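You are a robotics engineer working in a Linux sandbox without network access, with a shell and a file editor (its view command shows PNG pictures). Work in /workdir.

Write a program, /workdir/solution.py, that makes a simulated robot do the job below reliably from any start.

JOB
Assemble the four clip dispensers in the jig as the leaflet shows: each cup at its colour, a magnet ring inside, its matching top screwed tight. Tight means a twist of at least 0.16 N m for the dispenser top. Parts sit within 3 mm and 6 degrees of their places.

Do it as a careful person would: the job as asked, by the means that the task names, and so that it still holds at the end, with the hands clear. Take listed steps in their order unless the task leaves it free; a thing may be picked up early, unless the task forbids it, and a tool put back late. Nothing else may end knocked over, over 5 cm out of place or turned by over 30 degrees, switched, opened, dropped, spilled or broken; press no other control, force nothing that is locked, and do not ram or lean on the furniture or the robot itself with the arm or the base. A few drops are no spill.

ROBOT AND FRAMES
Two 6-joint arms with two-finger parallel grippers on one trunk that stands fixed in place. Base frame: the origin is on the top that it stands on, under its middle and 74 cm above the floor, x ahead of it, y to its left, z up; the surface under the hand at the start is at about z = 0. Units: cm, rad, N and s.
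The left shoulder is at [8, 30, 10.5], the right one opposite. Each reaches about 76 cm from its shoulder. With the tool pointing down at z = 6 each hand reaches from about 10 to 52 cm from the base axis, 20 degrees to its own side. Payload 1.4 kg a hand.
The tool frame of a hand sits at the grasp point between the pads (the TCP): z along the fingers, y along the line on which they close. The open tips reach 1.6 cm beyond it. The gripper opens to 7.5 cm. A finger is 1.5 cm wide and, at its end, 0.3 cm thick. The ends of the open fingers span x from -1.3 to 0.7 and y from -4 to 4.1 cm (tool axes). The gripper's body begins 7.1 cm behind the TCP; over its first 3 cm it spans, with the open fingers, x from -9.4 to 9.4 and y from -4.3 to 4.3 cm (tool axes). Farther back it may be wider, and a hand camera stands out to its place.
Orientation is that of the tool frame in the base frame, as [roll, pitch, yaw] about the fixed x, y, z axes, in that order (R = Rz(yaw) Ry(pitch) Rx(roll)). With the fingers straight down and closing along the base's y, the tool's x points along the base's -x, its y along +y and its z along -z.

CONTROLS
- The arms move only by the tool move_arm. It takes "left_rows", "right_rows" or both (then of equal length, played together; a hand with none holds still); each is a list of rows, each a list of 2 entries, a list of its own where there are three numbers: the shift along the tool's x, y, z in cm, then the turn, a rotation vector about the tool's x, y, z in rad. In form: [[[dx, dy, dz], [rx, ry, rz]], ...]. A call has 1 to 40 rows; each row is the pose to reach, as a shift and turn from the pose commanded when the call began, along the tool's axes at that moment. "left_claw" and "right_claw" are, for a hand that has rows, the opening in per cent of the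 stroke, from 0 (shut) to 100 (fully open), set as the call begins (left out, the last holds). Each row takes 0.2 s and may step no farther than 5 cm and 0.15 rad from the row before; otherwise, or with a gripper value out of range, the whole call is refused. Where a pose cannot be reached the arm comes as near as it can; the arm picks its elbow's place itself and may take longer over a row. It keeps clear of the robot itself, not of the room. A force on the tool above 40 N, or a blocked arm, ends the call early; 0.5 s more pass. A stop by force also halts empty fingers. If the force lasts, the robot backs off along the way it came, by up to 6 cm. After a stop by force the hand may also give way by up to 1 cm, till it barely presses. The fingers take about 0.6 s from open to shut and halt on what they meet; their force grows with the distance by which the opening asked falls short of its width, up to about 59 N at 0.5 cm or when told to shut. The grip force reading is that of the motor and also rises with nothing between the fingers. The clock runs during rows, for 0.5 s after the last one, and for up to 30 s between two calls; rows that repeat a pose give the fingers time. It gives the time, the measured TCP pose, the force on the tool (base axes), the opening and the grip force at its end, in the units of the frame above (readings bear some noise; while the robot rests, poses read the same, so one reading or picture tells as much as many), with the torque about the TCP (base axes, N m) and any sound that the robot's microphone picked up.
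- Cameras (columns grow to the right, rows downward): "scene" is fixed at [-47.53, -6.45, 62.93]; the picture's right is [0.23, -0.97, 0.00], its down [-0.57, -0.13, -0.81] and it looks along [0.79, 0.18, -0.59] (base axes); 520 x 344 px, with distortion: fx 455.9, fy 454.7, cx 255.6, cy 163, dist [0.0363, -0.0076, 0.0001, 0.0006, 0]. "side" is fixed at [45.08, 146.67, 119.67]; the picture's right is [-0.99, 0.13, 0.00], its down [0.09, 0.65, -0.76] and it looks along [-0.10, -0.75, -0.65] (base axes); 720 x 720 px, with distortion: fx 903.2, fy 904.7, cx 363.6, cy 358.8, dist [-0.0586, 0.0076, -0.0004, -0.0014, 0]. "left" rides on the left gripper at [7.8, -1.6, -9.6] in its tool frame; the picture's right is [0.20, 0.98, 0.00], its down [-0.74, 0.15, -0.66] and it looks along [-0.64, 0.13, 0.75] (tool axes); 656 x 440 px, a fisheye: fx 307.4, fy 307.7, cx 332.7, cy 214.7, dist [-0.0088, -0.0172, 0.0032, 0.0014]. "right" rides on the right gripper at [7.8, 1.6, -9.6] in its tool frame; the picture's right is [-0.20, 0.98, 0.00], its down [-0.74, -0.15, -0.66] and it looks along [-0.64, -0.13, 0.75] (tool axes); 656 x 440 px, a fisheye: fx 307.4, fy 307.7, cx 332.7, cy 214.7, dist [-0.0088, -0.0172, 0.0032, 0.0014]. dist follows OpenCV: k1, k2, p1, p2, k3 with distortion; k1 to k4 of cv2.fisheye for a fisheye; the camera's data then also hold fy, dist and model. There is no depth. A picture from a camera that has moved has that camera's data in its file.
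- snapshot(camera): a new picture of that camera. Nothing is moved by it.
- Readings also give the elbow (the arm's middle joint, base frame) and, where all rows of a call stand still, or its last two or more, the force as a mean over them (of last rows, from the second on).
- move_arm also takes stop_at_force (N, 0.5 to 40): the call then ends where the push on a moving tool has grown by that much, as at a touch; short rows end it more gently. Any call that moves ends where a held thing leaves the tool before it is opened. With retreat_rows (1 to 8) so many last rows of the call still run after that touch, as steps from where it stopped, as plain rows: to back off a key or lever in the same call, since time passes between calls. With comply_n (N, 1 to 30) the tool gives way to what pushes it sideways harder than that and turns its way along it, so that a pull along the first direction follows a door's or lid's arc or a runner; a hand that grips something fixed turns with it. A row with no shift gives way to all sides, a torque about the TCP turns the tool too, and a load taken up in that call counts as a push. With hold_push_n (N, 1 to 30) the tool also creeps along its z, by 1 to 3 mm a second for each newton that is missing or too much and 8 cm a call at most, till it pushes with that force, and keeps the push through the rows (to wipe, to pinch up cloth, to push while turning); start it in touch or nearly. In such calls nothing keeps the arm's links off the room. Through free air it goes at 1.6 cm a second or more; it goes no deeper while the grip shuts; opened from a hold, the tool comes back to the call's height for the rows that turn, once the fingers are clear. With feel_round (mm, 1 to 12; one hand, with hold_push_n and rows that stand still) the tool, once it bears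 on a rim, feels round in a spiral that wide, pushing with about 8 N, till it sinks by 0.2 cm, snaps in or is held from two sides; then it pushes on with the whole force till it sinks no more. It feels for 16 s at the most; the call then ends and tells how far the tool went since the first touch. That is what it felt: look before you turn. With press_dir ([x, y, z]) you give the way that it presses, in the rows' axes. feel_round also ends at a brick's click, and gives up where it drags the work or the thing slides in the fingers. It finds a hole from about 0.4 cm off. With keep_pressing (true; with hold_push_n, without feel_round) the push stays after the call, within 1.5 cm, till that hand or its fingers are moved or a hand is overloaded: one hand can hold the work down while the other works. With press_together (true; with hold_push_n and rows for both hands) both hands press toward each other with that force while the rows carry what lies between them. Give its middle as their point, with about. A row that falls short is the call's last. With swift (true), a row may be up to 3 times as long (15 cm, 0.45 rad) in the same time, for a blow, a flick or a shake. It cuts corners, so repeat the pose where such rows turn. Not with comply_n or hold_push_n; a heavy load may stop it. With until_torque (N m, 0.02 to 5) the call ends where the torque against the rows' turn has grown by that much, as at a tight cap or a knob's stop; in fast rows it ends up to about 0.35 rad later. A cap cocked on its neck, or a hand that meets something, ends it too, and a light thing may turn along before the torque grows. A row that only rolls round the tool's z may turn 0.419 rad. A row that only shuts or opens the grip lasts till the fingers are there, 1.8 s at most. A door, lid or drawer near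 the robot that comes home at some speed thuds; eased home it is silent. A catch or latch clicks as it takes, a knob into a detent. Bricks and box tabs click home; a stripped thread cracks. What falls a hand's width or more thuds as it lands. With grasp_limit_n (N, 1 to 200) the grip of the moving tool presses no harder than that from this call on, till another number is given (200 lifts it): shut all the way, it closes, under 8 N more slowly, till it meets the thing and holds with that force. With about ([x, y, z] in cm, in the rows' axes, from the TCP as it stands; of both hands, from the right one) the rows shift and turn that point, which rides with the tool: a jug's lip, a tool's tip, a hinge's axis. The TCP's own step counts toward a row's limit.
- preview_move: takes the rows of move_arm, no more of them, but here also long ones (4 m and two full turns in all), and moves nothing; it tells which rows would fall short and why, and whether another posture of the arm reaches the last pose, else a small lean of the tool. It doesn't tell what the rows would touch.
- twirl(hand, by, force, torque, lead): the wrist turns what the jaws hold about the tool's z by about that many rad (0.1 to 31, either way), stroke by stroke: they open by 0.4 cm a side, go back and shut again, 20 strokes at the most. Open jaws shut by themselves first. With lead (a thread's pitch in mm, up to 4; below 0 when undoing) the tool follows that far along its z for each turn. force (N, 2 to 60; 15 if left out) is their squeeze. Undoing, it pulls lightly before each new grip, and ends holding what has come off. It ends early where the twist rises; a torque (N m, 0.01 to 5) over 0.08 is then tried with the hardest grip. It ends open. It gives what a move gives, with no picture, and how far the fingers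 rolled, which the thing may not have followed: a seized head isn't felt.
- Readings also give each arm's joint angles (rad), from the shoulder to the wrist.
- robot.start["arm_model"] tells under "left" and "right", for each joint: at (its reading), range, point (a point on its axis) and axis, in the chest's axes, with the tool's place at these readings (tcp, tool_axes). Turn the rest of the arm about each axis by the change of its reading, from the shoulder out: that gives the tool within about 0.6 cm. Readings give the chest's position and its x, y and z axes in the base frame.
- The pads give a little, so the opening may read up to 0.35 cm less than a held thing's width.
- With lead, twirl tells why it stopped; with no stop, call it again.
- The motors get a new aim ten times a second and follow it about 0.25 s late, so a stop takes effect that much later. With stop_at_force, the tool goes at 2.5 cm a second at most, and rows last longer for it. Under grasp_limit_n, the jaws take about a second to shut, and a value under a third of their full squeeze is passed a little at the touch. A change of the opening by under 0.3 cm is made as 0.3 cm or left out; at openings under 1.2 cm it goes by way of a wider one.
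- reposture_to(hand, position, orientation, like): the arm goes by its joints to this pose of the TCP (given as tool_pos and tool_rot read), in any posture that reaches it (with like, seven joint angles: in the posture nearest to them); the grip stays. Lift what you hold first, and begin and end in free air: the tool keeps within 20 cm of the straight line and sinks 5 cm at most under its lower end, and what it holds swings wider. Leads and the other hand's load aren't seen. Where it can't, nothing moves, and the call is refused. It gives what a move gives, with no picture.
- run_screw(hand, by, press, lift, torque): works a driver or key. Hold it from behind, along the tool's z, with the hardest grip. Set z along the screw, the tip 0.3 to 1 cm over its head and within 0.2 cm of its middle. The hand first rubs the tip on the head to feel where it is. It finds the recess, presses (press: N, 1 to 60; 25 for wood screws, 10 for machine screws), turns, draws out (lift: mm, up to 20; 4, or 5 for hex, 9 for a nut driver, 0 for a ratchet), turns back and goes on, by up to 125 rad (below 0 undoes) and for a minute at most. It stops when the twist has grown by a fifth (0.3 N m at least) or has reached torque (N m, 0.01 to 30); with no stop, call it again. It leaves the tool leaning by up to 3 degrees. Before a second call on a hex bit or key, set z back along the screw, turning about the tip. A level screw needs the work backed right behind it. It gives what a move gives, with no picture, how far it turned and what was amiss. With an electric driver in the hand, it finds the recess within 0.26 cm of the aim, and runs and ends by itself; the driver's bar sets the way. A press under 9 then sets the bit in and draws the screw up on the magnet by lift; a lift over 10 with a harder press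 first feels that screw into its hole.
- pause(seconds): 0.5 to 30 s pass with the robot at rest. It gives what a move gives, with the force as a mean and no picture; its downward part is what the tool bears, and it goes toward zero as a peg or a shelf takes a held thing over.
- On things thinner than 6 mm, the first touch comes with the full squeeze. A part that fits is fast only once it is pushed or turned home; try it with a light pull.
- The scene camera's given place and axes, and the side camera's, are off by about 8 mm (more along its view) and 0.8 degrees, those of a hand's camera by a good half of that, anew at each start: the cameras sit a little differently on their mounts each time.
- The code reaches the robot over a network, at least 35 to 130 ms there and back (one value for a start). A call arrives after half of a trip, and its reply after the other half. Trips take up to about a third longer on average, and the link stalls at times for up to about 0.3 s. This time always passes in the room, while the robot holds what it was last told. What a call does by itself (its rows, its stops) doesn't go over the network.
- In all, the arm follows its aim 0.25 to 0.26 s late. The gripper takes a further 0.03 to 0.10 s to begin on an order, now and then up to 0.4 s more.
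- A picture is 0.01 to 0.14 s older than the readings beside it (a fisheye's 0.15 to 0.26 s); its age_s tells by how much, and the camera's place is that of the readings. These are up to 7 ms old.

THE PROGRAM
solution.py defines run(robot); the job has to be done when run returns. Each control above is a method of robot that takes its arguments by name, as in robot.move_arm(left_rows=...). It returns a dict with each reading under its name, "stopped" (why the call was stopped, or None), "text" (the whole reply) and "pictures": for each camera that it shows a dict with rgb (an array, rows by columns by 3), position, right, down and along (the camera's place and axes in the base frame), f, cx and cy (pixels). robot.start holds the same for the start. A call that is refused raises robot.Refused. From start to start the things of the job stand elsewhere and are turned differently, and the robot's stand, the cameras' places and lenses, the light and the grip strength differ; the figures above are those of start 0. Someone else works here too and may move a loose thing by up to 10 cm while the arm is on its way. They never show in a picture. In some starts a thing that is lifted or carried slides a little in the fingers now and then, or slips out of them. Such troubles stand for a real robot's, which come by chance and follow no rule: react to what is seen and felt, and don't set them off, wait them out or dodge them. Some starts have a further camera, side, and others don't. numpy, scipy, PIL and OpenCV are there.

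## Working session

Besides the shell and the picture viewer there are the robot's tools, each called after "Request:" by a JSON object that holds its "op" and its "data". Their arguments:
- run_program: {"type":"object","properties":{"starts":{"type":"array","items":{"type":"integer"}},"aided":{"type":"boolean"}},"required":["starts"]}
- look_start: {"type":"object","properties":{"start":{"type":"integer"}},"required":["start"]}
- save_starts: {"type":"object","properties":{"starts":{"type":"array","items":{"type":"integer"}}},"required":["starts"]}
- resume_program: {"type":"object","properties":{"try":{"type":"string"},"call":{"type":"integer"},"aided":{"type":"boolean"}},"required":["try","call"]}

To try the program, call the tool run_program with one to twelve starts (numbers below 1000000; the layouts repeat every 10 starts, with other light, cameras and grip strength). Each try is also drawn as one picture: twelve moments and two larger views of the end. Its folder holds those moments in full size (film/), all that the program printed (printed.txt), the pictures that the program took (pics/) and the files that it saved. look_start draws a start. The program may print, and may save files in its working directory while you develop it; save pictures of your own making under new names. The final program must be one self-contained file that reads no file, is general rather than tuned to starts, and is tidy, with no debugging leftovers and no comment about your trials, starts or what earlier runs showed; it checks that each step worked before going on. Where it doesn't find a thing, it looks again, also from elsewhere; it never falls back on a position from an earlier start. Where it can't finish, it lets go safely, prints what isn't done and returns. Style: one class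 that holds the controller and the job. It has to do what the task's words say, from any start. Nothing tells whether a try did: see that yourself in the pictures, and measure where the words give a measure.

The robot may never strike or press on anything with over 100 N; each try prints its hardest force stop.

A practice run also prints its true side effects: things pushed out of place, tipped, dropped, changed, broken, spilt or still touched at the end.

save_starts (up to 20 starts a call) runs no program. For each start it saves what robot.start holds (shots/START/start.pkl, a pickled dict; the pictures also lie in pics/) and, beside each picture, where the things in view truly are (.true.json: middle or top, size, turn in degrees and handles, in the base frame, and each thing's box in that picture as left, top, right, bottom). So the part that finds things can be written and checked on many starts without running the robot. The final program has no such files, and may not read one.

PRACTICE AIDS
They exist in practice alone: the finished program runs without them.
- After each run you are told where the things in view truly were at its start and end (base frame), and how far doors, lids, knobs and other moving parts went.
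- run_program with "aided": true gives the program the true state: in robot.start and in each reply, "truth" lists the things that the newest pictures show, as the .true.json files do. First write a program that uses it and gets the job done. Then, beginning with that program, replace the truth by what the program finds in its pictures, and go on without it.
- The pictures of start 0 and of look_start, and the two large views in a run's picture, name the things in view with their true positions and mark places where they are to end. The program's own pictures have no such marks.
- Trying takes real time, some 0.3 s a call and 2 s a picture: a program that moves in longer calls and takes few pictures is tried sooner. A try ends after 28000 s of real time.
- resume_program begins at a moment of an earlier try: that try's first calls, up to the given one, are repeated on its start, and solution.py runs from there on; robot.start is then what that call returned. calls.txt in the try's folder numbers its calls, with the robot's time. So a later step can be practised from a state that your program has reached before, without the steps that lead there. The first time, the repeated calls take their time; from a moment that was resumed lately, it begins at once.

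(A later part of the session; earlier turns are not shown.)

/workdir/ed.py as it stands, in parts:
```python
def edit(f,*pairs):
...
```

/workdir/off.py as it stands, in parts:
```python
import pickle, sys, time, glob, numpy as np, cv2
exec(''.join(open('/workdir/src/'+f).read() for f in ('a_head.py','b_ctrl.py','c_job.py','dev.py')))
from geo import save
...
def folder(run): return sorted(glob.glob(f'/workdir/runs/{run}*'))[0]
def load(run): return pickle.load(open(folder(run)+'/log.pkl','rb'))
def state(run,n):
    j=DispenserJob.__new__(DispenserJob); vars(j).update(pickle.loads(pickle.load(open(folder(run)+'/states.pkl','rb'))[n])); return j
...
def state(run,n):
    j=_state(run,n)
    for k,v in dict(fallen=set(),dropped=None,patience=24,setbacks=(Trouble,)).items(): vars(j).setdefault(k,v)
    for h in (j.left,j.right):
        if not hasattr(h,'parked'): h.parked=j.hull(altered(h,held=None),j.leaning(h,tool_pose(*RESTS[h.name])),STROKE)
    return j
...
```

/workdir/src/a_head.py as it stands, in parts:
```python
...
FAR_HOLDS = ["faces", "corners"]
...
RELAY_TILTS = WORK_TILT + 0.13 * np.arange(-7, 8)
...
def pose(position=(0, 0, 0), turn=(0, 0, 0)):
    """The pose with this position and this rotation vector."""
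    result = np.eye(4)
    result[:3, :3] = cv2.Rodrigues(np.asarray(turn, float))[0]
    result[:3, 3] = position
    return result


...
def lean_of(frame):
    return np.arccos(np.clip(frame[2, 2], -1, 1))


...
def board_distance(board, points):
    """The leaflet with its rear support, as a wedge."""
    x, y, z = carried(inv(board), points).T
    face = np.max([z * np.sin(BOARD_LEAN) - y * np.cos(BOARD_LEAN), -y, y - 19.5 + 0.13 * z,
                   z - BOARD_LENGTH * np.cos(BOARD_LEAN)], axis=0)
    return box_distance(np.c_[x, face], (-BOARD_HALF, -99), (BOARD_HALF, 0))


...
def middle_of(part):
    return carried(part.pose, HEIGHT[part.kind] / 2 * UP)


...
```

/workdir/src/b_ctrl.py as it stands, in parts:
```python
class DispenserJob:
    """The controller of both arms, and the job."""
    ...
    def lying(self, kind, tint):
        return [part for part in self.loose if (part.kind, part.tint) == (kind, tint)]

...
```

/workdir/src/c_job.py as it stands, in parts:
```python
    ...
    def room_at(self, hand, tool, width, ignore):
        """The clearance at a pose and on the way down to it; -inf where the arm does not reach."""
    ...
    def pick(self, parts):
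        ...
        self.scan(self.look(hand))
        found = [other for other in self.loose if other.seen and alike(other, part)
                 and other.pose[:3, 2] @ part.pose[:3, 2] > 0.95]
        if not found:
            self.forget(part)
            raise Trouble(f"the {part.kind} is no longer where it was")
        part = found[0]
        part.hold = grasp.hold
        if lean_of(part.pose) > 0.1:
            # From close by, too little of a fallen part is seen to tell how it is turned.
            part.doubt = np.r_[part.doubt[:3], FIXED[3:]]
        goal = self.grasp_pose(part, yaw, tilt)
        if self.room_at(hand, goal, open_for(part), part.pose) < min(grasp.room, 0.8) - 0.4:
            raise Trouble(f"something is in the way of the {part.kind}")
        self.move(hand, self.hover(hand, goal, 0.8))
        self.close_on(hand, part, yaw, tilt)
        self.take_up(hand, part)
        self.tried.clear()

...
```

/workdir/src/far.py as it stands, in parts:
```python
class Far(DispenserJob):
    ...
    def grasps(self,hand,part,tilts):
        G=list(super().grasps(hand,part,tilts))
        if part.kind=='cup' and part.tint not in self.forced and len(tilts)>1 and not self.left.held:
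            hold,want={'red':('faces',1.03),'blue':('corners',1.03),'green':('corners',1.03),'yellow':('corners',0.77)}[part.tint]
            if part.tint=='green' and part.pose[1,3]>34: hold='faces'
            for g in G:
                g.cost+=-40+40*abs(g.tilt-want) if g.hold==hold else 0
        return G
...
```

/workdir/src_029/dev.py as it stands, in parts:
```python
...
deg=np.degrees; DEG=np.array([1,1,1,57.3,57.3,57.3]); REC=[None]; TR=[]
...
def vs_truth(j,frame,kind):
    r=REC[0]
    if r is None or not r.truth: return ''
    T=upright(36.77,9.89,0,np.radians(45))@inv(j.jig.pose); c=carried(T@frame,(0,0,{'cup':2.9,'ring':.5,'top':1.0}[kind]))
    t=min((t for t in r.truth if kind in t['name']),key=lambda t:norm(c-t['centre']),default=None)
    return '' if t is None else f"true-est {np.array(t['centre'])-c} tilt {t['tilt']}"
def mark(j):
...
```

```bash
cd /workdir && awk '$1>=54 && $1<=79' runs/031_start107/trace.txt | grep -v "TRUTH\|MARK" | cut -c1-190 | head -50; echo; awk '$1>=58 && $1<=63 || $1>=82 && $1<=88' runs/031_start108/trace.txt | grep -v "TRUTH\|MARK" | cut -c1-190
```

```text
54   look 4/0.57 cy51/0.64 cr67/0.84 [-0.17 -0.12 -0.06 -0.62  0.37 -0.35]
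54 t 113.10
54 PICK left cup green [64.98 35.01] yaw -4.84 tilt 59.01 room 0.34 cost -27.19 faces
54 travel left [60.71 35.37  7.2 ] 27 short -0.20 zmax 11.41
56   look 0/0.00 cb25/0.83 cg59/0.76 [-0.29  0.38 -0.02  0.31  0.23 -0.41]
58   look 0/0.00 cg61/0.82 [ 0.14 -0.19  0.06  0.74  0.21  0.3 ]
58  line_up 0 miss [-0.21 -0.3   0.02 -0.75  0.1  -4.08] h 1.12 rest tilt 2.96 [ 0.    0.86  0.    1.02 -2.11 -4.  ]
60   look 0/0.00 cg59/0.79 [ 0.04 -0.24 -0.    0.66  0.13  0.  ]
60  line_up 1 miss [-0.31  0.25  0.02 -0.91  0.39 -1.91] h 1.07 rest tilt 3.67 [ 0.    0.63  0.    1.47  0.15 -3.3 ]
62   look 0/0.00 cg51/0.89 [ 0.01  0.03  0.06 -0.51  0.27 -0.02]
62  line_up 2 miss [-0.32 -0.05  0.03  0.46  0.08  3.09] h 1.19 rest tilt 3.52 [0.   0.82 0.   1.12 1.02 3.77]
64   look 0/0.00 cg50/0.91 [ 0.01  0.17  0.01 -0.51 -0.09 -0.  ]
64  line_up 3 miss [ 0.03 -0.3   0.    0.82 -0.31  0.72] h 1.08 rest tilt 2.72 [ 0.    1.17  0.   -0.24 -0.6   1.84]
66   look 0/0.00 cg62/0.84 [ 0.04 -0.06  0.02  0.61 -0.24  0.01]
66  line_up 4 miss [-0.   -0.02  0.   -0.43 -0.23 -2.55] h 0.87 rest tilt 2.48 [ 0.    0.86  0.    0.13 -0.91 -3.01]
68   look 0/0.00 cg63/0.85 [-0.03 -0.18 -0.08  0.72  0.09 -0.  ]
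68  line_up 5 miss [-0.29  0.3   0.02 -0.9   0.18 -1.68] h 1.10 rest tilt 3.69 [ 0.    0.67  0.    1.41  0.36 -3.2 ]
70   look 0/0.00 cg48/0.83 [-0.01  0.07 -0.01 -0.83  0.02 -0.01]
70  line_up 6 miss [-0.07  0.11  0.01  0.82  0.21  3.05] h 0.68 rest tilt 2.91 [0.   0.58 0.   0.18 1.33 3.27]
72   look 0/0.00 cg50/0.89 [ 0.01  0.08  0.08 -0.45  0.17  0.  ]
72  line_up 7 miss [ 0.08 -0.23 -0.    0.75 -0.43  1.09] h 1.04 rest tilt 2.69 [ 0.    1.18  0.   -0.45 -0.3   2.09]
74   look 0/0.00 cg60/0.80 [ 0.    0.01 -0.11  0.57 -0.22  0.01]
74  line_up 8 miss [ 0.09 -0.19 -0.01 -0.28 -0.17 -3.1 ] h 0.80 rest tilt 2.08 [ 0.    0.92  0.   -0.24 -1.59 -3.07]
76   look 0/0.00 cg53/0.93 [ 0.01 -0.15  0.06 -0.55  0.45 -0.02]
76  line_up 9 miss [-0.34  0.25  0.03  0.65 -0.12  3.11] h 1.09 rest tilt 2.58 [0.   0.62 0.   1.35 1.84 2.66]
78   look 0/0.00 cg50/0.89 [-0.05  0.15 -0.1  -0.2  -0.1  -0.  ]
78 TROUBLE the left hand does not line up

58   look 0/0.00  [-0.16  0.27 -0.03  1.49  2.32 -0.07]
58 t 120.80
58 PICK left cup blue [55.05 29.16] yaw 62.46 tilt 51.57 room 0.60 cost -23.05 corners
58 travel left [53.24 25.69  7.69] 31 short -0.65 zmax 10.33
60   look 2/0.08 rb32/0.80 cy53/0.66 [ 0.02  0.2  -0.24 -1.73 -0.65 -0.44]
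60 TROUBLE the cup is no longer where it was
63   look 0/0.00 rb35/0.88 cy66/0.82 [-0.12 -0.66 -0.13  0.71  0.09 -0.32]
63   new cup blue [56.94 27.52] 14.25 z 0.05 lean 0.02 63 0.71 []
63 t 131.50
63 PICK left cup blue [56.94 27.52] yaw 59.25 tilt 59.01 room 0.46 cost -26.85 corners
63 travel left [54.75 23.83  7.23] 13 short -0.20 zmax 8.47
82   look 82/0.98 cy41/0.64 cb65/0.83 [ 0.14  0.07  0.19  0.03  0.19 -0.24]
82 t 169.40
82 PICK left cup green [64.78 37.22] yaw 25.89 tilt 59.01 room 0.42 cost -27.50 faces
82 travel left [60.93 35.35  7.18] 32 short -0.23 zmax 10.67
84   look 0/0.00  [ 0.76  0.43 -0.61 -0.15 -1.29  0.03]
84 TROUBLE the cup is no longer where it was
87   look 0/0.00  [-0.76 -0.43  0.61  0.15  1.29 -0.03]
87 t 180.20
87 PICK left cup blue [35.53 25.09] yaw -10.04 tilt 6.88 room 3.04 cost 0.00 cup
87 travel left [34.64 25.25  8.62] 28 short -0.20 zmax 10.41
```

```bash
cd /workdir && PYTHONPATH=. python3 - <<'E'
from ed import edit
edit('c_job.py',
'''        if lean_of(part.pose) > 0.1:
            # From close by, too little of a fallen part is seen to tell how it is turned.
''','''        if lean_of(part.pose) > 0.1 or part.hold in FAR_HOLDS:
            # From close by, too little of such a part is seen to tell how it is turned.
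''')
edit('far.py',"{'red':('faces',1.03),'blue':('corners',1.03),'green':('corners',1.03),'yellow':('corners',0.77)}","{'red':('faces',1.03),'blue':('faces',1.03),'green':('faces',1.03),'yellow':('corners',1.03)}",
"            if part.tint=='green' and part.pose[1,3]>34: hold='faces'\n","",
"-40+40*abs(g.tilt-want)","-80+100*abs(g.tilt-want)")
E
./mk far
```

```text
(no output)
```

Request:
{"op": "run_program", "data": {"starts": [103,107,108,109,101], "aided": true}}

```text
start 103: the program ran to its end; ended at 365 s after 187 calls; force stops 0; side effects: none; picture: runs/032_start103/film.png
truly, at the start (base frame, cm): dispenser cup middle [57.1, 43.9, 2.9], turned -147.0 degrees; magnet ring middle [23.4, 24.2, 0.5], turned -9.0 degrees; dispenser cup middle [55.1, 29.5, 2.9], turned -155.0 degrees; magnet ring middle [32.1, 20.1, 0.5], turned -46.0 degrees; dispenser cup middle [70.8, 22.8, 2.9], turned -121.0 degrees; magnet ring middle [35.5, 24.3, 0.5], turned -55.0 degrees; dispenser cup middle [37.9, 40.1, 2.9], turned -98.0 degrees; magnet ring middle [17.9, 2.3, 0.5], turned -52.0 degrees; dispenser top middle [26.5, -18.8, 1.0], turned -8.0 degrees; dispenser top middle [6.6, 9.3, 1.0], turned -64.0 degrees; dispenser top middle [17.0, -12.4, 1.0], turned -70.0 degrees; dispenser top middle [9.7, -17.1, 1.0], turned -54.0 degrees; leaflet middle [53.7, -2.9, 13.3], turned -154.0 degrees; postal box lid flap middle [55.8, 58.6, 0.2], turned to 0.0 degrees (shut 90.0, open 0.0); postal box left lid wing middle [69.4, 56.9, 0.2], turned to 0.0 degrees (shut 90.0, open 0.0); postal box lid middle [61.9, 64.7, 0.2], turned to 0.0 degrees (shut 90.0, open 0.0)
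truly, at the end (base frame, cm): dispenser cup middle [46.3, 19.5, 3.8], turned 135.0 degrees; magnet ring middle [23.4, 24.2, 0.5], turned -9.0 degrees; dispenser cup middle [40.0, 13.1, 3.8], turned 134.0 degrees; magnet ring middle [32.1, 20.1, 0.5], turned -46.0 degrees; dispenser cup middle [33.6, 6.7, 3.8], turned -135.0 degrees; magnet ring middle [35.5, 24.3, 0.5], turned -55.0 degrees; dispenser cup middle [27.3, 0.3, 3.8], turned -135.0 degrees; magnet ring middle [17.9, 2.3, 0.5], turned -52.0 degrees; dispenser top middle [26.5, -18.8, 1.0], turned -8.0 degrees; dispenser top middle [6.6, 9.3, 1.0], turned -64.0 degrees; dispenser top middle [17.0, -12.4, 1.0], turned -70.0 degrees; dispenser top middle [9.7, -17.1, 1.0], turned -54.0 degrees; green lead middle [-17.1, -33.6, 0.2]; postal box lid flap middle [55.8, 58.6, 0.2], turned to 0.0 degrees (shut 90.0, open 0.0)
truly, parts that move: postal box lid flap turns from 90 (shut) to 0 (open) degrees: 0 at the start, 0 to 0 on the way, 0 at the end; postal box left lid wing turns from 90 (shut) to 0 (open) degrees: 0 at the start, 0 to 0 on the way, 0 at the end; postal box lid turns from 90 (shut) to 0 (open) degrees: 0 at the start, 0 to 0 on the way, 0 at the end; postal box right lid wing turns from 90 (shut) to 0 (open) degrees: 0 at the start, 0 to 0 on the way, 0 at the end; postal box left back ear turns from 90 (shut) to 0 (open) degrees: 0 at the start, 0 to 0 on the way, 0 at the end
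All four dispensers are assembled.

start 107: the program ran to its end; ended at 394 s after 207 calls; force stops 0; side effects: none; picture: runs/032_start107/film.png
truly, at the start (base frame, cm): dispenser cup middle [41.1, 41.1, 2.9], turned 179.0 degrees; magnet ring middle [34.4, 26.5, 0.5], turned -51.0 degrees; dispenser cup middle [54.1, 27.1, 2.9], turned -164.0 degrees; magnet ring middle [34.9, 19.6, 0.5], turned -54.0 degrees; dispenser cup middle [65.4, 34.3, 2.9], turned -99.0 degrees; magnet ring middle [26.9, 15.3, 0.5], turned -23.0 degrees; dispenser cup middle [45.5, 32.7, 2.9], turned -166.0 degrees; magnet ring middle [17.7, 19.3, 0.5], turned -64.0 degrees; dispenser top middle [15.8, -17.8, 1.0], turned -21.0 degrees; dispenser top middle [13.3, 2.8, 1.0], turned -16.0 degrees; dispenser top middle [30.2, -8.8, 1.0], turned -62.0 degrees; dispenser top middle [9.1, -10.3, 1.0], turned -41.0 degrees; leaflet middle [55.9, -5.7, 13.3], turned -140.0 degrees; postal box lid flap middle [55.8, 58.6, 0.2], turned to 0.0 degrees (shut 90.0, open 0.0); postal box lid middle [61.9, 64.7, 0.2], turned to 0.0 degrees (shut 90.0, open 0.0)
truly, at the end (base frame, cm): dispenser cup middle [46.3, 19.4, 3.8], turned 135.0 degrees; magnet ring middle [34.4, 26.5, 0.5], turned -51.0 degrees; dispenser cup middle [39.9, 13.1, 3.8], turned 135.0 degrees; magnet ring middle [34.9, 19.6, 0.5], turned -54.0 degrees; dispenser cup middle [33.6, 6.7, 3.8], turned -135.0 degrees; magnet ring middle [26.9, 15.3, 0.5], turned -23.0 degrees; dispenser cup middle [27.2, 0.4, 3.8], turned 135.0 degrees; magnet ring middle [17.7, 19.3, 0.5], turned -64.0 degrees; dispenser top middle [15.8, -17.8, 1.0], turned -21.0 degrees; dispenser top middle [13.3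, 2.8, 1.0], turned -16.0 degrees; dispenser top middle [30.2, -8.8, 1.0], turned -62.0 degrees; dispenser top middle [9.1, -10.3, 1.0], turned -41.0 degrees; green lead middle [-17.1, -33.6, 0.2]; postal box lid flap middle [55.8, 58.6, 0.2], turned to 0.0 degrees (shut 90.0, open 0.0)
truly, parts that move: postal box lid flap turns from 90 (shut) to 0 (open) degrees: 0 at the start, 0 to 0 on the way, 0 at the end; postal box lid turns from 90 (shut) to 0 (open) degrees: 0 at the start, 0 to 0 on the way, 0 at the end; postal box left lid wing turns from 90 (shut) to 0 (open) degrees: 0 at the start, 0 to 0 on the way, 0 at the end; postal box right lid wing turns from 90 (shut) to 0 (open) degrees: 0 at the start, 0 to 0 on the way, 0 at the end; postal box back wall turns from 90 (shut) to 0 (open) degrees: -0 at the start, -0 to -0 on the way, -0 at the end; postal box left back ear turns from 90 (shut) to 0 (open) degrees: 0 at the start, 0 to 0 on the way, 0 at the end
All four dispensers are assembled.

start 108: the program ran to its end; ended at 391 s after 187 calls; force stops 0; side effects: none; picture: runs/032_start108/film.png
truly, at the start (base frame, cm): dispenser cup middle [47.6, 46.6, 2.9], turned -141.0 degrees; magnet ring middle [43.5, 28.1, 0.5], turned -46.0 degrees; dispenser cup middle [56.9, 27.4, 2.9], turned -166.0 degrees; magnet ring middle [30.9, 16.5, 0.5], turned -40.0 degrees; dispenser cup middle [65.1, 36.9, 2.9], turned -159.0 degrees; magnet ring middle [25.9, 12.8, 0.5], turned -56.0 degrees; dispenser cup middle [41.4, 34.9, 2.9], turned -106.0 degrees; magnet ring middle [17.9, 14.1, 0.5], turned -14.0 degrees; dispenser top middle [10.1, -17.7, 1.0], turned -55.0 degrees; dispenser top middle [7.5, 9.6, 1.0],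 turned -40.0 degrees; dispenser top middle [16.7, 0.8, 1.0], turned -25.0 degrees; dispenser top middle [7.8, -6.8, 1.0], turned -42.0 degrees; postal box lid flap middle [55.8, 58.6, 0.2], turned to 0.0 degrees (shut 90.0, open 0.0); leaflet middle [56.1, -3.6, 13.3], turned -122.0 degrees; postal box left lid wing middle [69.4, 56.9, 0.2], turned to 0.0 degrees (shut 90.0, open 0.0); postal box lid middle [61.9, 64.7, 0.2], turned to 0.0 degrees (shut 90.0, open 0.0)
truly, at the end (base frame, cm): dispenser cup middle [46.3, 19.4, 3.8], turned -135.0 degrees; magnet ring middle [43.5, 28.1, 0.5], turned -46.0 degrees; dispenser cup middle [40.0, 13.0, 3.8], turned -135.0 degrees; magnet ring middle [30.9, 16.5, 0.5], turned -40.0 degrees; dispenser cup middle [33.6, 6.7, 3.8], turned 134.0 degrees; magnet ring middle [25.9, 12.8, 0.5], turned -56.0 degrees; dispenser cup middle [27.3, 0.4, 3.8], turned -135.0 degrees; magnet ring middle [17.9, 14.1, 0.5], turned -14.0 degrees; dispenser top middle [10.1, -17.7, 1.0], turned -55.0 degrees; dispenser top middle [7.5, 9.6, 1.0], turned -40.0 degrees; dispenser top middle [16.7, 0.8, 1.0], turned -25.0 degrees; dispenser top middle [7.8, -6.8, 1.0], turned -42.0 degrees; postal box lid flap middle [55.8, 58.6, 0.2], turned to 0.0 degrees (shut 90.0, open 0.0)
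truly, parts that move: postal box lid flap turns from 90 (shut) to 0 (open) degrees: 0 at the start, 0 to 0 on the way, 0 at the end; postal box left lid wing turns from 90 (shut) to 0 (open) degrees: 0 at the start, 0 to 0 on the way, 0 at the end; postal box lid turns from 90 (shut) to 0 (open) degrees: 0 at the start, 0 to 0 on the way, 0 at the end; postal box right lid wing turns from 90 (shut) to 0 (open) degrees: 0 at the start, 0 to 0 on the way, 0 at the end; postal box right back ear turns from 90 (shut) to 0 (open) degrees: 0 at the start, 0 to 0 on the way, 0 at the end; postal box left back ear turns from 90 (shut) to 0 (open) degrees: 0 at the start, 0 to 0 on the way, 0 at the end
All four dispensers are assembled.

start 109: the program ran to its end; ended at 544 s after 274 calls; force stops 0; side effects: none; picture: runs/032_start109/film.png
truly, at the start (base frame, cm): dispenser cup middle [42.6, 40.8, 2.9], turned 178.0 degrees; magnet ring middle [41.4, 24.5, 0.5], turned -24.0 degrees; dispenser cup middle [56.3, 24.0, 2.9], turned -120.0 degrees; magnet ring middle [24.5, 21.6, 0.5], turned -34.0 degrees; dispenser cup middle [62.8, 36.4, 2.9], turned -150.0 degrees; magnet ring middle [24.0, 13.7, 0.5], turned -68.0 degrees; dispenser cup middle [49.2, 32.0, 2.9], turned -144.0 degrees; magnet ring middle [19.4, 6.6, 0.5], turned -66.0 degrees; dispenser top middle [17.8, -22.4, 1.0], turned -25.0 degrees; dispenser top middle [13.9, 15.5, 1.0], turned -38.0 degrees; dispenser top middle [22.0, -8.5, 1.0], turned -52.0 degrees; dispenser top middle [10.6, -6.3, 1.0], turned -47.0 degrees; leaflet middle [52.7, -0.5, 13.3], turned -136.0 degrees; postal box lid flap middle [55.8, 58.6, 0.2], turned to 0.0 degrees (shut 90.0, open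 0.0); postal box left lid wing middle [69.4, 56.9, 0.2], turned to 0.0 degrees (shut 90.0, open 0.0); postal box lid middle [61.9, 64.7, 0.2], turned to 0.0 degrees (shut 90.0, open 0.0)
truly, at the end (base frame, cm): dispenser cup middle [46.3, 19.5, 3.8], turned 134.0 degrees; magnet ring middle [41.4, 24.5, 0.5], turned -24.0 degrees; dispenser cup middle [53.8, 17.4, 2.3], turned 44.0 degrees; magnet ring middle [24.5, 21.6, 0.5], turned -34.0 degrees; dispenser cup middle [33.6, 6.7, 3.8], turned 134.0 degrees; magnet ring middle [24.0, 13.7, 0.5], turned -68.0 degrees; dispenser cup middle [27.2, 0.4, 3.8], turned 135.0 degrees; magnet ring middle [19.4, 6.6, 0.5], turned -66.0 degrees; dispenser top middle [17.8, -22.4, 1.0], turned -25.0 degrees; dispenser top middle [13.9, 15.5, 1.0], turned -38.0 degrees; dispenser top middle [22.0, -8.5, 1.0], turned -52.0 degrees; dispenser top middle [10.6, -6.3, 1.0], turned -47.0 degrees; green lead middle [-17.1, -33.6, 0.2]; postal box lid flap middle [55.8, 58.6, 0.2], turned to 0.0 degrees (shut 90.0, open 0.0); leaflet middle [52.7, -0.5, 13.3], turned -136.0 degrees
truly, parts that move: postal box lid flap turns from 90 (shut) to 0 (open) degrees: 0 at the start, 0 to 0 on the way, 0 at the end; postal box left lid wing turns from 90 (shut) to 0 (open) degrees: 0 at the start, 0 to 0 on the way, 0 at the end; postal box lid turns from 90 (shut) to 0 (open) degrees: 0 at the start, 0 to 0 on the way, 0 at the end; postal box right lid wing turns from 90 (shut) to 0 (open) degrees: 0 at the start, 0 to 0 on the way, 0 at the end; postal box left back ear turns from 90 (shut) to 0 (open) degrees: 0 at the start, 0 to 0 on the way, 0 at the end
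Stopped because no cup can be reached. Not done: the blue dispenser's cup

start 101: the program ran to its end; ended at 405 s after 201 calls; force stops 0; side effects: none; picture: runs/032_start101/film.png
truly, at the start (base frame, cm): dispenser cup middle [45.2, 40.4, 2.9], turned -113.0 degrees; magnet ring middle [25.8, 29.9, 0.5], turned -57.0 degrees; dispenser cup middle [54.6, 15.8, 2.9], turned -147.0 degrees; magnet ring middle [31.5, 21.4, 0.5], turned -76.0 degrees; dispenser cup middle [64.3, 37.3, 2.9], turned -154.0 degrees; magnet ring middle [28.5, 16.1, 0.5], turned -60.0 degrees; dispenser cup middle [51.7, 28.4, 2.9], turned -124.0 degrees; magnet ring middle [19.4, 3.0, 0.5], turned -23.0 degrees; dispenser top middle [25.3, -17.3, 1.0], turned -12.0 degrees; dispenser top middle [12.4, 0.4, 1.0], turned -32.0 degrees; dispenser top middle [18.8, -5.9, 1.0], turned -69.0 degrees; dispenser top middle [8.1, -9.8, 1.0], turned -39.0 degrees; postal box lid flap middle [55.8, 58.6, 0.2], turned to 0.0 degrees (shut 90.0, open 0.0); leaflet middle [58.0, -4.2, 13.3], turned -139.0 degrees; postal box left lid wing middle [69.4, 56.9, 0.2], turned to 0.0 degrees (shut 90.0, open 0.0); postal box lid middle [61.9, 64.7, 0.2], turned to 0.0 degrees (shut 90.0, open 0.0)
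truly, at the end (base frame, cm): dispenser cup middle [46.3, 19.4, 3.8], turned -135.0 degrees; magnet ring middle [25.8, 29.9, 0.5], turned -57.0 degrees; dispenser cup middle [39.9, 13.1, 3.8], turned -136.0 degrees; magnet ring middle [31.5, 21.4, 0.5], turned -76.0 degrees; dispenser cup middle [33.6, 6.7, 3.8], turned 135.0 degrees; magnet ring middle [28.5, 16.1, 0.5], turned -60.0 degrees; dispenser cup middle [27.3, 0.3, 3.8], turned -135.0 degrees; magnet ring middle [19.4, 3.0, 0.5], turned -23.0 degrees; dispenser top middle [25.3, -17.3, 1.0], turned -12.0 degrees; dispenser top middle [12.4, 0.4, 1.0], turned -32.0 degrees; dispenser top middle [18.8, -5.9, 1.0], turned -69.0 degrees; dispenser top middle [8.1, -9.8, 1.0], turned -39.0 degrees; green lead middle [-17.1, -33.6, 0.2]; postal box lid flap middle [55.8, 58.6, 0.2], turned to 0.0 degrees (shut 90.0, open 0.0)
truly, parts that move: postal box lid flap turns from 90 (shut) to 0 (open) degrees: 0 at the start, 0 to 0 on the way, 0 at the end; postal box left lid wing turns from 90 (shut) to 0 (open) degrees: 0 at the start, 0 to 0 on the way, 0 at the end; postal box lid turns from 90 (shut) to 0 (open) degrees: 0 at the start, 0 to 0 on the way, 0 at the end; postal box right lid wing turns from 90 (shut) to 0 (open) degrees: 0 at the start, 0 to 0 on the way, 0 at the end; postal box left back ear turns from 90 (shut) to 0 (open) degrees: 0 at the start, 0 to 0 on the way, 0 at the end; postal box right back ear turns from 90 (shut) to 0 (open) degrees: 0 at the start, 0 to 0 on the way, 0 at the end; postal box back wall turns from 90 (shut) to 0 (open) degrees: -0 at the start, -0 to -0 on the way, -0 at the end
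All four dispensers are assembled.
```

```bash
cd /workdir && for s in 103 107 108 101; do echo == $s; grep "PICK.*\(faces\|corners\)\|TROUBLE\|HELD \(faces\|corners\)" runs/032_start$s/trace.txt | sed 's/left cup //; s/cost [-0-9.]* //; s/true-est //' | cut -c1-100; done; echo == 109; grep "PICK\|TROUBLE\|HELD\|SET DOWN\|via\|OVER\|new cup blue" runs/032_start109/trace.txt | sed 's/left cup //; s/cost [-0-9.]* //; s/true-est //' | cut -c1-130 | awk '!(/no cup can/ && c++>1)' | head -50
```

```text
== 103
18 PICK red [57.46 44.67] yaw 33.36 tilt 51.57 room 1.58 faces
33  HELD faces True slant 52.67 lean 2.03 [-0.15  0.63  0.15] tilt 0
39 PICK yellow [38.24 40.39] yaw 37.68 tilt 51.57 room 1.59 corners
48  HELD corners True slant 50.20 lean 0.91 [ 0.35  0.5  -0.06] tilt 1
54 PICK blue [54.95 29.17] yaw 22.85 tilt 44.12 room 1.32 faces
67  HELD faces True slant 43.65 lean 0.09 [ 0.08  0.11 -0.04] tilt 0
== 107
18 PICK red [41.42 41.65] yaw -1.36 tilt 59.01 room 0.35 faces
34  HELD faces True slant 66.97 lean 7.61 [-0.12  0.52  0.24] tilt 0
40 PICK yellow [45.88 32.92] yaw -29.80 tilt 59.01 room 0.30 corners
51  HELD corners True slant 59.27 lean 0.87 [-0.16  0.26  0.1 ] tilt 0
57 PICK blue [54.34 27.63] yaw -78.15 tilt 59.01 room 0.32 faces
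68  HELD faces True slant 53.34 lean 5.59 [ 0.19 -0.08 -0.05] tilt 0
78 PICK green [65.31 34.85] yaw -11.36 tilt 59.01 room 0.31 faces
93  HELD faces False slant 58.83 lean 1.04 [0.   0.51 0.22] tilt 0
== 108
18 PICK yellow [41.3  34.81] yaw 29.76 tilt 59.01 room 0.42 corners
30  HELD corners True slant 58.80 lean 0.49 [ 0.24 -0.12 -0.16] tilt 1
36 PICK red [47.57 46.61] yaw -51.02 tilt 59.01 room 0.42 faces
50  HELD faces True slant 67.13 lean 7.85 [ 0.07 -0.63  0.15] tilt 0
56 PICK blue [56.57 28.19] yaw -76.55 tilt 59.01 room 0.35 faces
68  HELD faces True slant 66.42 lean 6.47 [ 0.07 -0.04  0.17] tilt 0
79 PICK green [64.89 36.87] yaw 20.95 tilt 59.01 room 0.39 faces
91  HELD faces True slant 66.65 lean 7.81 [-0.2  -0.08 -0.54] tilt 0
== 101
18 PICK yellow [52.01 29.15] yaw 11.08 tilt 51.57 room 1.80 corners
21 TROUBLE the cup is no longer where it was
24 PICK red [45.43 40.9 ] yaw -22.17 tilt 51.57 room 1.80 faces
36  HELD faces True slant 49.68 lean 2.72 [0.12 0.28 0.24] tilt 0
42 PICK yellow [52.11 29.05] yaw 10.24 tilt 51.57 room 1.77 corners
51  HELD corners True slant 50.47 lean 0.58 [0.12 0.1  0.03] tilt 0
59 PICK green [64.67 37.77] yaw 27.28 tilt 51.57 room 1.79 faces
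61 TROUBLE the cup is no longer where it was
64 PICK blue [54.9  16.43] yaw -65.19 tilt 51.57 room 0.50 faces
66 TROUBLE something is in the way of the cup
71 PICK blue [54.74 16.13] yaw 32.26 tilt 51.57 room 1.79 faces
80  HELD faces True slant 49.24 lean 1.79 [0.38 0.41 0.  ] tilt 1
135 PICK green [64.45 37.96] yaw 26.70 tilt 51.57 room 1.80 faces
145  HELD faces True slant 54.31 lean 3.39 [-0.42  1.12  0.78] tilt 0
== 109
10   new cup blue [56.45 24.05] 61.31 z 0.00 lean 0.02 95 0.97 []
18 PICK red [42.42 40.62] yaw -0.62 tilt 59.01 room 0.56 faces
36  HELD faces True slant 65.90 lean 8.49 [-0.01 -0.65  0.01] tilt 0
36 SET DOWN [40.83 42.14] 19.20 lean 9.74 slant 65.90
42 PICK yellow [48.88 32.67] yaw -8.07 tilt 59.01 room 0.54 corners
53  HELD corners True slant 58.84 lean 0.30 [ 0.16 -0.17 -0.03] tilt 0
53 SET DOWN [46.63 33.75] 38.70 lean 0.00 slant 58.84
59 PICK blue [56.12 24.17] yaw -26.13 tilt 59.01 room 0.53 faces
70  HELD faces False slant 59.75 lean 1.69 [ 0.26 -0.04 -0.07] tilt 0
70 SET DOWN [36.76 32.17] 4.02 lean 0.00 slant 59.75
70  via 32.08 63.56 2.80
72 TROUBLE the left arm was stopped: stopped in row 6 (left hand): the held thing left the tool; the commanded pose is now the mea
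75   new cup blue [55.9  19.57] -137.62 z 2.27 lean 92.35 42 0.78 []
75 PICK green [62.54 36.54] yaw 29.22 tilt 59.01 room 0.52 faces
86  HELD faces False slant 60.14 lean 1.48 [ 0.33 -0.07 -1.  ] tilt 0
86 SET DOWN [38.15 33.61] 6.39 lean 0.00 slant 60.14
86  via 38.08 53.90 2.80
88  via 29.31 39.05 4.80
90 TROUBLE the left arm was stopped: stopped in row 8 (left hand): the held thing left the tool; the commanded pose is now the mea
95 PICK red [41.11 42.32] yaw 16.04 tilt 6.88 room 3.07 cup
104  HELD cup True slant 7.38 lean 0.30 [-0.    0.03 -0.01] tilt 0
104 OVER cup red 0.00
104  via 33.41 27.81 2.80
106  via 34.99 22.30 2.80
117 PICK green [35.14 50.23] yaw 46.40 tilt 6.88 room 3.07 cup
126  HELD cup True slant 6.70 lean 0.53 [ 0.09 -0.66 -0.22] tilt 0
126 OVER cup green 0.00
126  via 30.88 18.30 2.80
141 PICK yellow [46.96 33.87] yaw 38.59 tilt 6.88 room 3.06 cup
150  HELD cup True slant 6.86 lean 0.27 [ 0.04  0.05 -0.09] tilt 0
150 OVER cup yellow 0.00
150  via 36.00 30.31 2.80
152  via 30.88 18.30 2.80
165 TROUBLE no cup can be reached
171   new cup blue [56.11 19.38] -135.87 z 2.24 lean 91.64 78 0.81 []
171 TROUBLE no cup can be reached
174   new cup blue [56.06 19.4 ] -135.34 z 2.33 lean 92.06 78 0.82 []
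177   new cup blue [56.08 19.39] -135.40 z 2.32 lean 92.00 77 0.80 []
180   new cup blue [56.07 19.4 ] -135.24 z 2.31 lean 91.95 76 0.80 []
183   new cup blue [56.09 19.39] -135.61 z 2.28 lean 91.70 80 0.83 []
186   new cup blue [56.07 19.39] -135.35 z 2.30 lean 91.87 79 0.82 []
189   new cup blue [56.08 19.37] -135.64 z 2.28 lean 91.63 79 0.82 []
192   new cup blue [56.09 19.36] -135.75 z 2.25 lean 91.57 79 0.82 []
195   new cup blue [56.07 19.4 ] -135.32 z 2.31 lean 91.92 79 0.82 []
198   new cup blue [56.09 19.4 ] -135.42 z 2.28 lean 91.76 77 0.80 []
201   new cup blue [56.11 19.38] -135.85 z 2.25 lean 91.67 78 0.81 []
204   new cup blue [56.09 19.39] -135.53 z 2.29 lean 91.82 78 0.81 []
207   new cup blue [56.11 19.38] -135.82 z 2.24 lean 91.60 78 0.81 []
210   new cup blue [56.1  19.37] -135.75 z 2.25 lean 91.66 77 0.80 []
213   new cup blue [56.09 19.38] -135.77 z 2.26 lean 91.67 79 0.82 []
```

View /workdir/runs/032_start109/film.png

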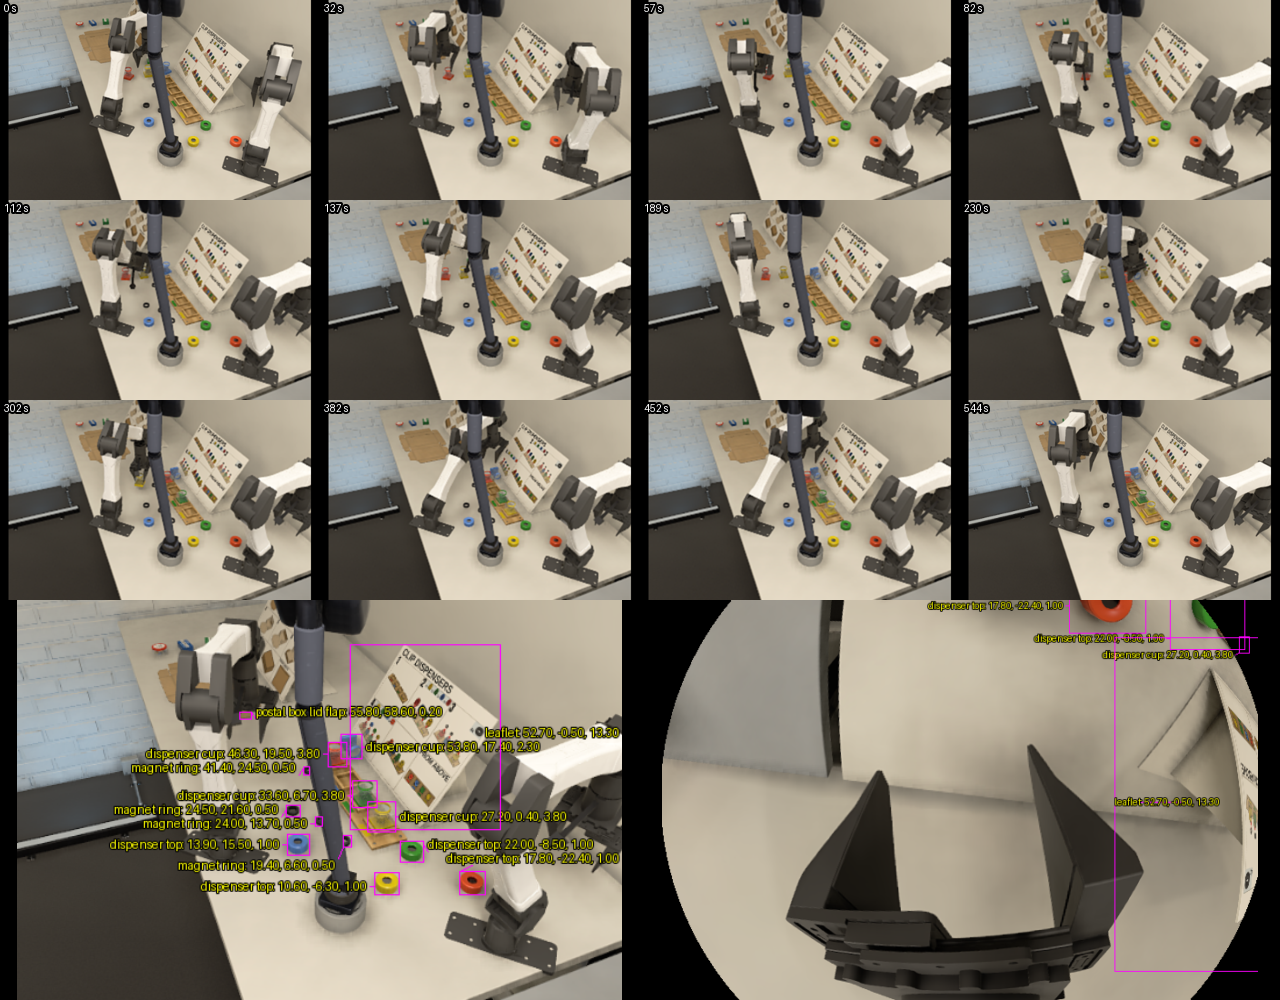

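```bash
cd /workdir; cat > t84.py <<'E'
exec(open('off.py').read())
DispenserJob.barred=lambda s,h,t: False
S=sorted(pickle.load(open(folder('032_start109')+'/states.pkl','rb'))); print(S[:14])
for n in (75,95,117,165):
    j=state('032_start109',n); REC[0]=None; j.left.held=None
    b=j.lying('cup','blue')[0]; print(n,middle_of(b),b.pose[:3,2],'board',board_distance(j.board,middle_of(b)[None]))
    G=list(j.grasps(j.left,b,RELAY_TILTS))
    R=sorted(((j.room_at(j.left,g.tool,g.opening,b.pose),deg(g.yaw),deg(g.tilt),g.cost) for g in G),reverse=True)
    print(len(G),np.array(R[:4]))
import json
c=json.load(open('start0/pics/000_scene.json')); print({k:c[k] for k in c if k!='things'})
E
python3 t84.py
```

```text
[18, 36, 42, 53, 59, 70, 75, 86, 93, 95, 104, 117, 126, 141]
75 [53.76 17.62  2.15] [-0.74 -0.67 -0.04] board [3.52]
15 [[-0.76 42.38  6.88 12.99]
 [-0.81 42.38 14.32 12.6 ]
 [-0.84 42.38 44.12  6.04]
 [-0.84 42.38 21.77 12.21]]
95 [53.76 17.62  2.15] [-0.74 -0.67 -0.04] board [3.52]
15 [[-0.76 42.38  6.88 12.99]
 [-0.81 42.38 14.32 12.6 ]
 [-0.84 42.38 44.12  6.04]
 [-0.84 42.38 21.77 12.21]]
117 [53.99 17.22  2.14] [-0.7  -0.72 -0.05] board [3.13]
15 [[-1.23 45.75  6.88 13.  ]
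 [-1.25 45.75 44.12  6.05]
 [-1.27 45.75 14.32 12.61]
 [-1.28 45.75 36.67  6.44]]
165 [54.02 17.32  2.21] [-0.72 -0.69 -0.03] board [3.21]
15 [[-1.1  43.95  6.88 12.93]
 [-1.14 43.95 14.32 12.54]
 [-1.15 43.95 44.12  5.98]
 [-1.17 43.95 21.77 12.15]]
{'position': [-47.53, -6.45, 62.93], 'right': [0.2261, -0.9741, 0.0], 'down': [-0.5708, -0.1325, -0.8103], 'along': [0.7893, 0.1832, -0.586], 'f': 455.9, 'cx': 255.6, 'cy': 163.0, 'fy': 454.7, 'dist': [0.0363, -0.0076, 0.0001, 0.0006, 0], 'model': 'radial', 'age_s': 0.127}
```

View /workdir/start0/pics/000_side.png

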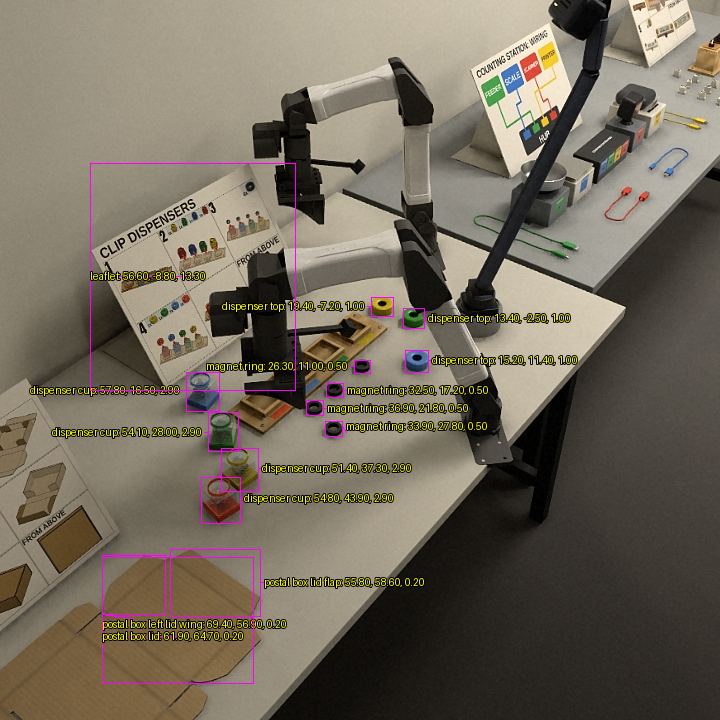

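```bash
cd /workdir && ls && cat mkfinal && wc -l src/* && grep -n "def detour" -A45 src/c_job.py
```

```text
__pycache__
crop.py
drops.py
ed.py
final_028.py
final_029.py
fit0.py
fit003.pkl
fit003b.pkl
geo.py
lib0.py
lint.py
mk
mkfinal
mont.py
off.py
p1.py
p2.py
p3.py
p4.py
p5.py
p6.py
pics
runs
shots
show.py
solution.py
src
src_023
src_025
src_026
src_027
src_028
src_029
src_ctx3
src_ctx4
src_ctx5
start0
strays.py
summ.py
t1.py
t10.py
t11.py
t12.py
t13.py
t14.py
t15.py
t16.py
t17.py
t18.py
t19.py
t2.py
t20.py
t21.py
t22.py
t23.py
t24.py
t25.py
t26.py
t2b.py
t3.py
t30.py
t31.py
t32.py
t33.py
t34.py
t4.py
t40.py
t41.py
t42.py
t43.py
t44.py
t45.py
t46.py
t5.py
t50.py
t51.py
t52.py
t6.py
t60.py
t61.py
t62.py
t63.py
t64.py
t65.py
t66.py
t7.py
t70.py
t71.py
t72.py
t73.py
t74.py
t75.py
t76.py
t8.py
t80.py
t81.py
t82.py
t83.py
t84.py
t9.py
tr.sh
v
#!/bin/bash
cd /workdir/src; (cat a_head.py b_ctrl.py c_job.py | grep -v '#D$'; printf '\n\ndef run(robot):\n    DispenserJob(robot).run()\n') > ../solution.py; cd ..; python3 -m py_compile solution.py; python3 lint.py
   706 src/a_head.py
   577 src/b_ctrl.py
   598 src/c_job.py
    50 src/dev.py
    43 src/drop.py
    29 src/exp1.py
    17 src/exp2.py
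    11 src/exp3.py
    13 src/exp4.py
    24 src/exp5.py
    33 src/exp6.py
    22 src/exp7.py
    20 src/exp8.py
     6 src/exp9.py
    23 src/far.py
     8 src/full.py
    21 src/neck.py
    12 src/quick.py
  2213 total
194:    def detour(self, hand, goal):
195-        """Places to pass on the way to the goal so that the load is mostly over bare table."""
196-        places = np.mgrid[:70, -50:70, :1].reshape(3, -1).T
197-        x, y, _ = carried(inv(self.jig.pose), places).T
198-        risk = np.clip((RADIUS[hand.held.kind] + 2.5 - self.room_on_table(places)) / 2, 0, 1)
199-        risk = np.maximum(risk, (y < 0) & (abs(x) < 22)).reshape(70, -1)
200-
201-        def risk_at(spots):
202-            return map_coordinates(risk, [spots.real, spots.imag + 50], order=1, cval=1)
203-
204-        # The arm swings about its shoulder, so legs are straight in the logarithm of the place.
205-        shoulder = hand.points[0] @ (1, 1j, 0)
206-        ends = np.array([frame[:2, 3] @ (1, 1j) for frame in (self.tool(hand) @ hand.held.pose, goal)])
207-        nodes = np.add.outer(np.log(np.arange(20, 45, 2.5)), 1j * hand.side * np.arange(-1.7, 1, 0.09)).ravel()
208-        nodes = np.r_[np.log(ends - shoulder), nodes[risk_at(shoulder + np.exp(nodes)) < 0.2]]
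209-        legs = shoulder + np.exp(np.linspace(nodes[:, None], nodes, 24))
210-        costs = (abs(np.diff(legs, axis=0)) * (0.06 + risk_at((legs[1:] + legs[:-1]) / 2))).sum(axis=0)
211-        before = dijkstra(costs + 0.8, indices=0, return_predecessors=True)[1]
212-        way = [before[1]]
213-        while way[0] != 0:
214-            way.insert(0, before[way[0]])
215-        return [(spot.real, spot.imag) for spot in shoulder + np.exp(nodes[way[1:]])]
216-
217-    def carry_toward(self, hand, goal):
218-        """Bring the held part near the goal, low and over bare table, where a fall does no harm."""
219-        for x, y in self.detour(hand, goal):
220-            turn = self.bearing(hand, upright(x, y, 0)) - self.bearing(hand, goal)
221-            for height in (2.8, 4.8, 6.8, 8.8):
222-                tool = upright(x, y, height, turn) @ pose(-goal[:3, 3]) @ goal @ inv(hand.held.pose)
223-                angles = self.leaning(hand, tool)
224-                if angles is not None and self.clearance(hand, angles, hand.width) > 1.5:
225-                    trace(' via', x, y, height)  #D
226-                    self.travel(hand, tool)
227-                    self.look(hand)
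228-                    break
229-
230-    def spots(self, hand, lean):
231-        """Near places where the hand can leave its part at this lean, each with the room that it has there."""
232-        part, here = hand.held, self.tool(hand) @ hand.held.pose
233-        places = carried(self.jig.pose, [(x, y, 0) for x in range(-32, 31, 2) for y in range(-8, 23, 2)])
234-        room = self.room_on_table(places)
235-        handy = abs(norm(places[:, :2] - self.left.points[0, :2], axis=1) - 31) < 11
236-        order = np.argsort(norm(places - here[:3, 3], axis=1) + 6 * np.maximum(6.5 - room, 0))
237-        for place, twist in product(places[order[((room > 3.5) & handy)[order]]],
238-                                    (0, wrapped(yaw_of(here) - self.bearing(hand, here)), -np.pi / 2, np.pi / 2)):
239-            spot = upright(*place, self.bearing(hand, pose(place)) + twist)
```

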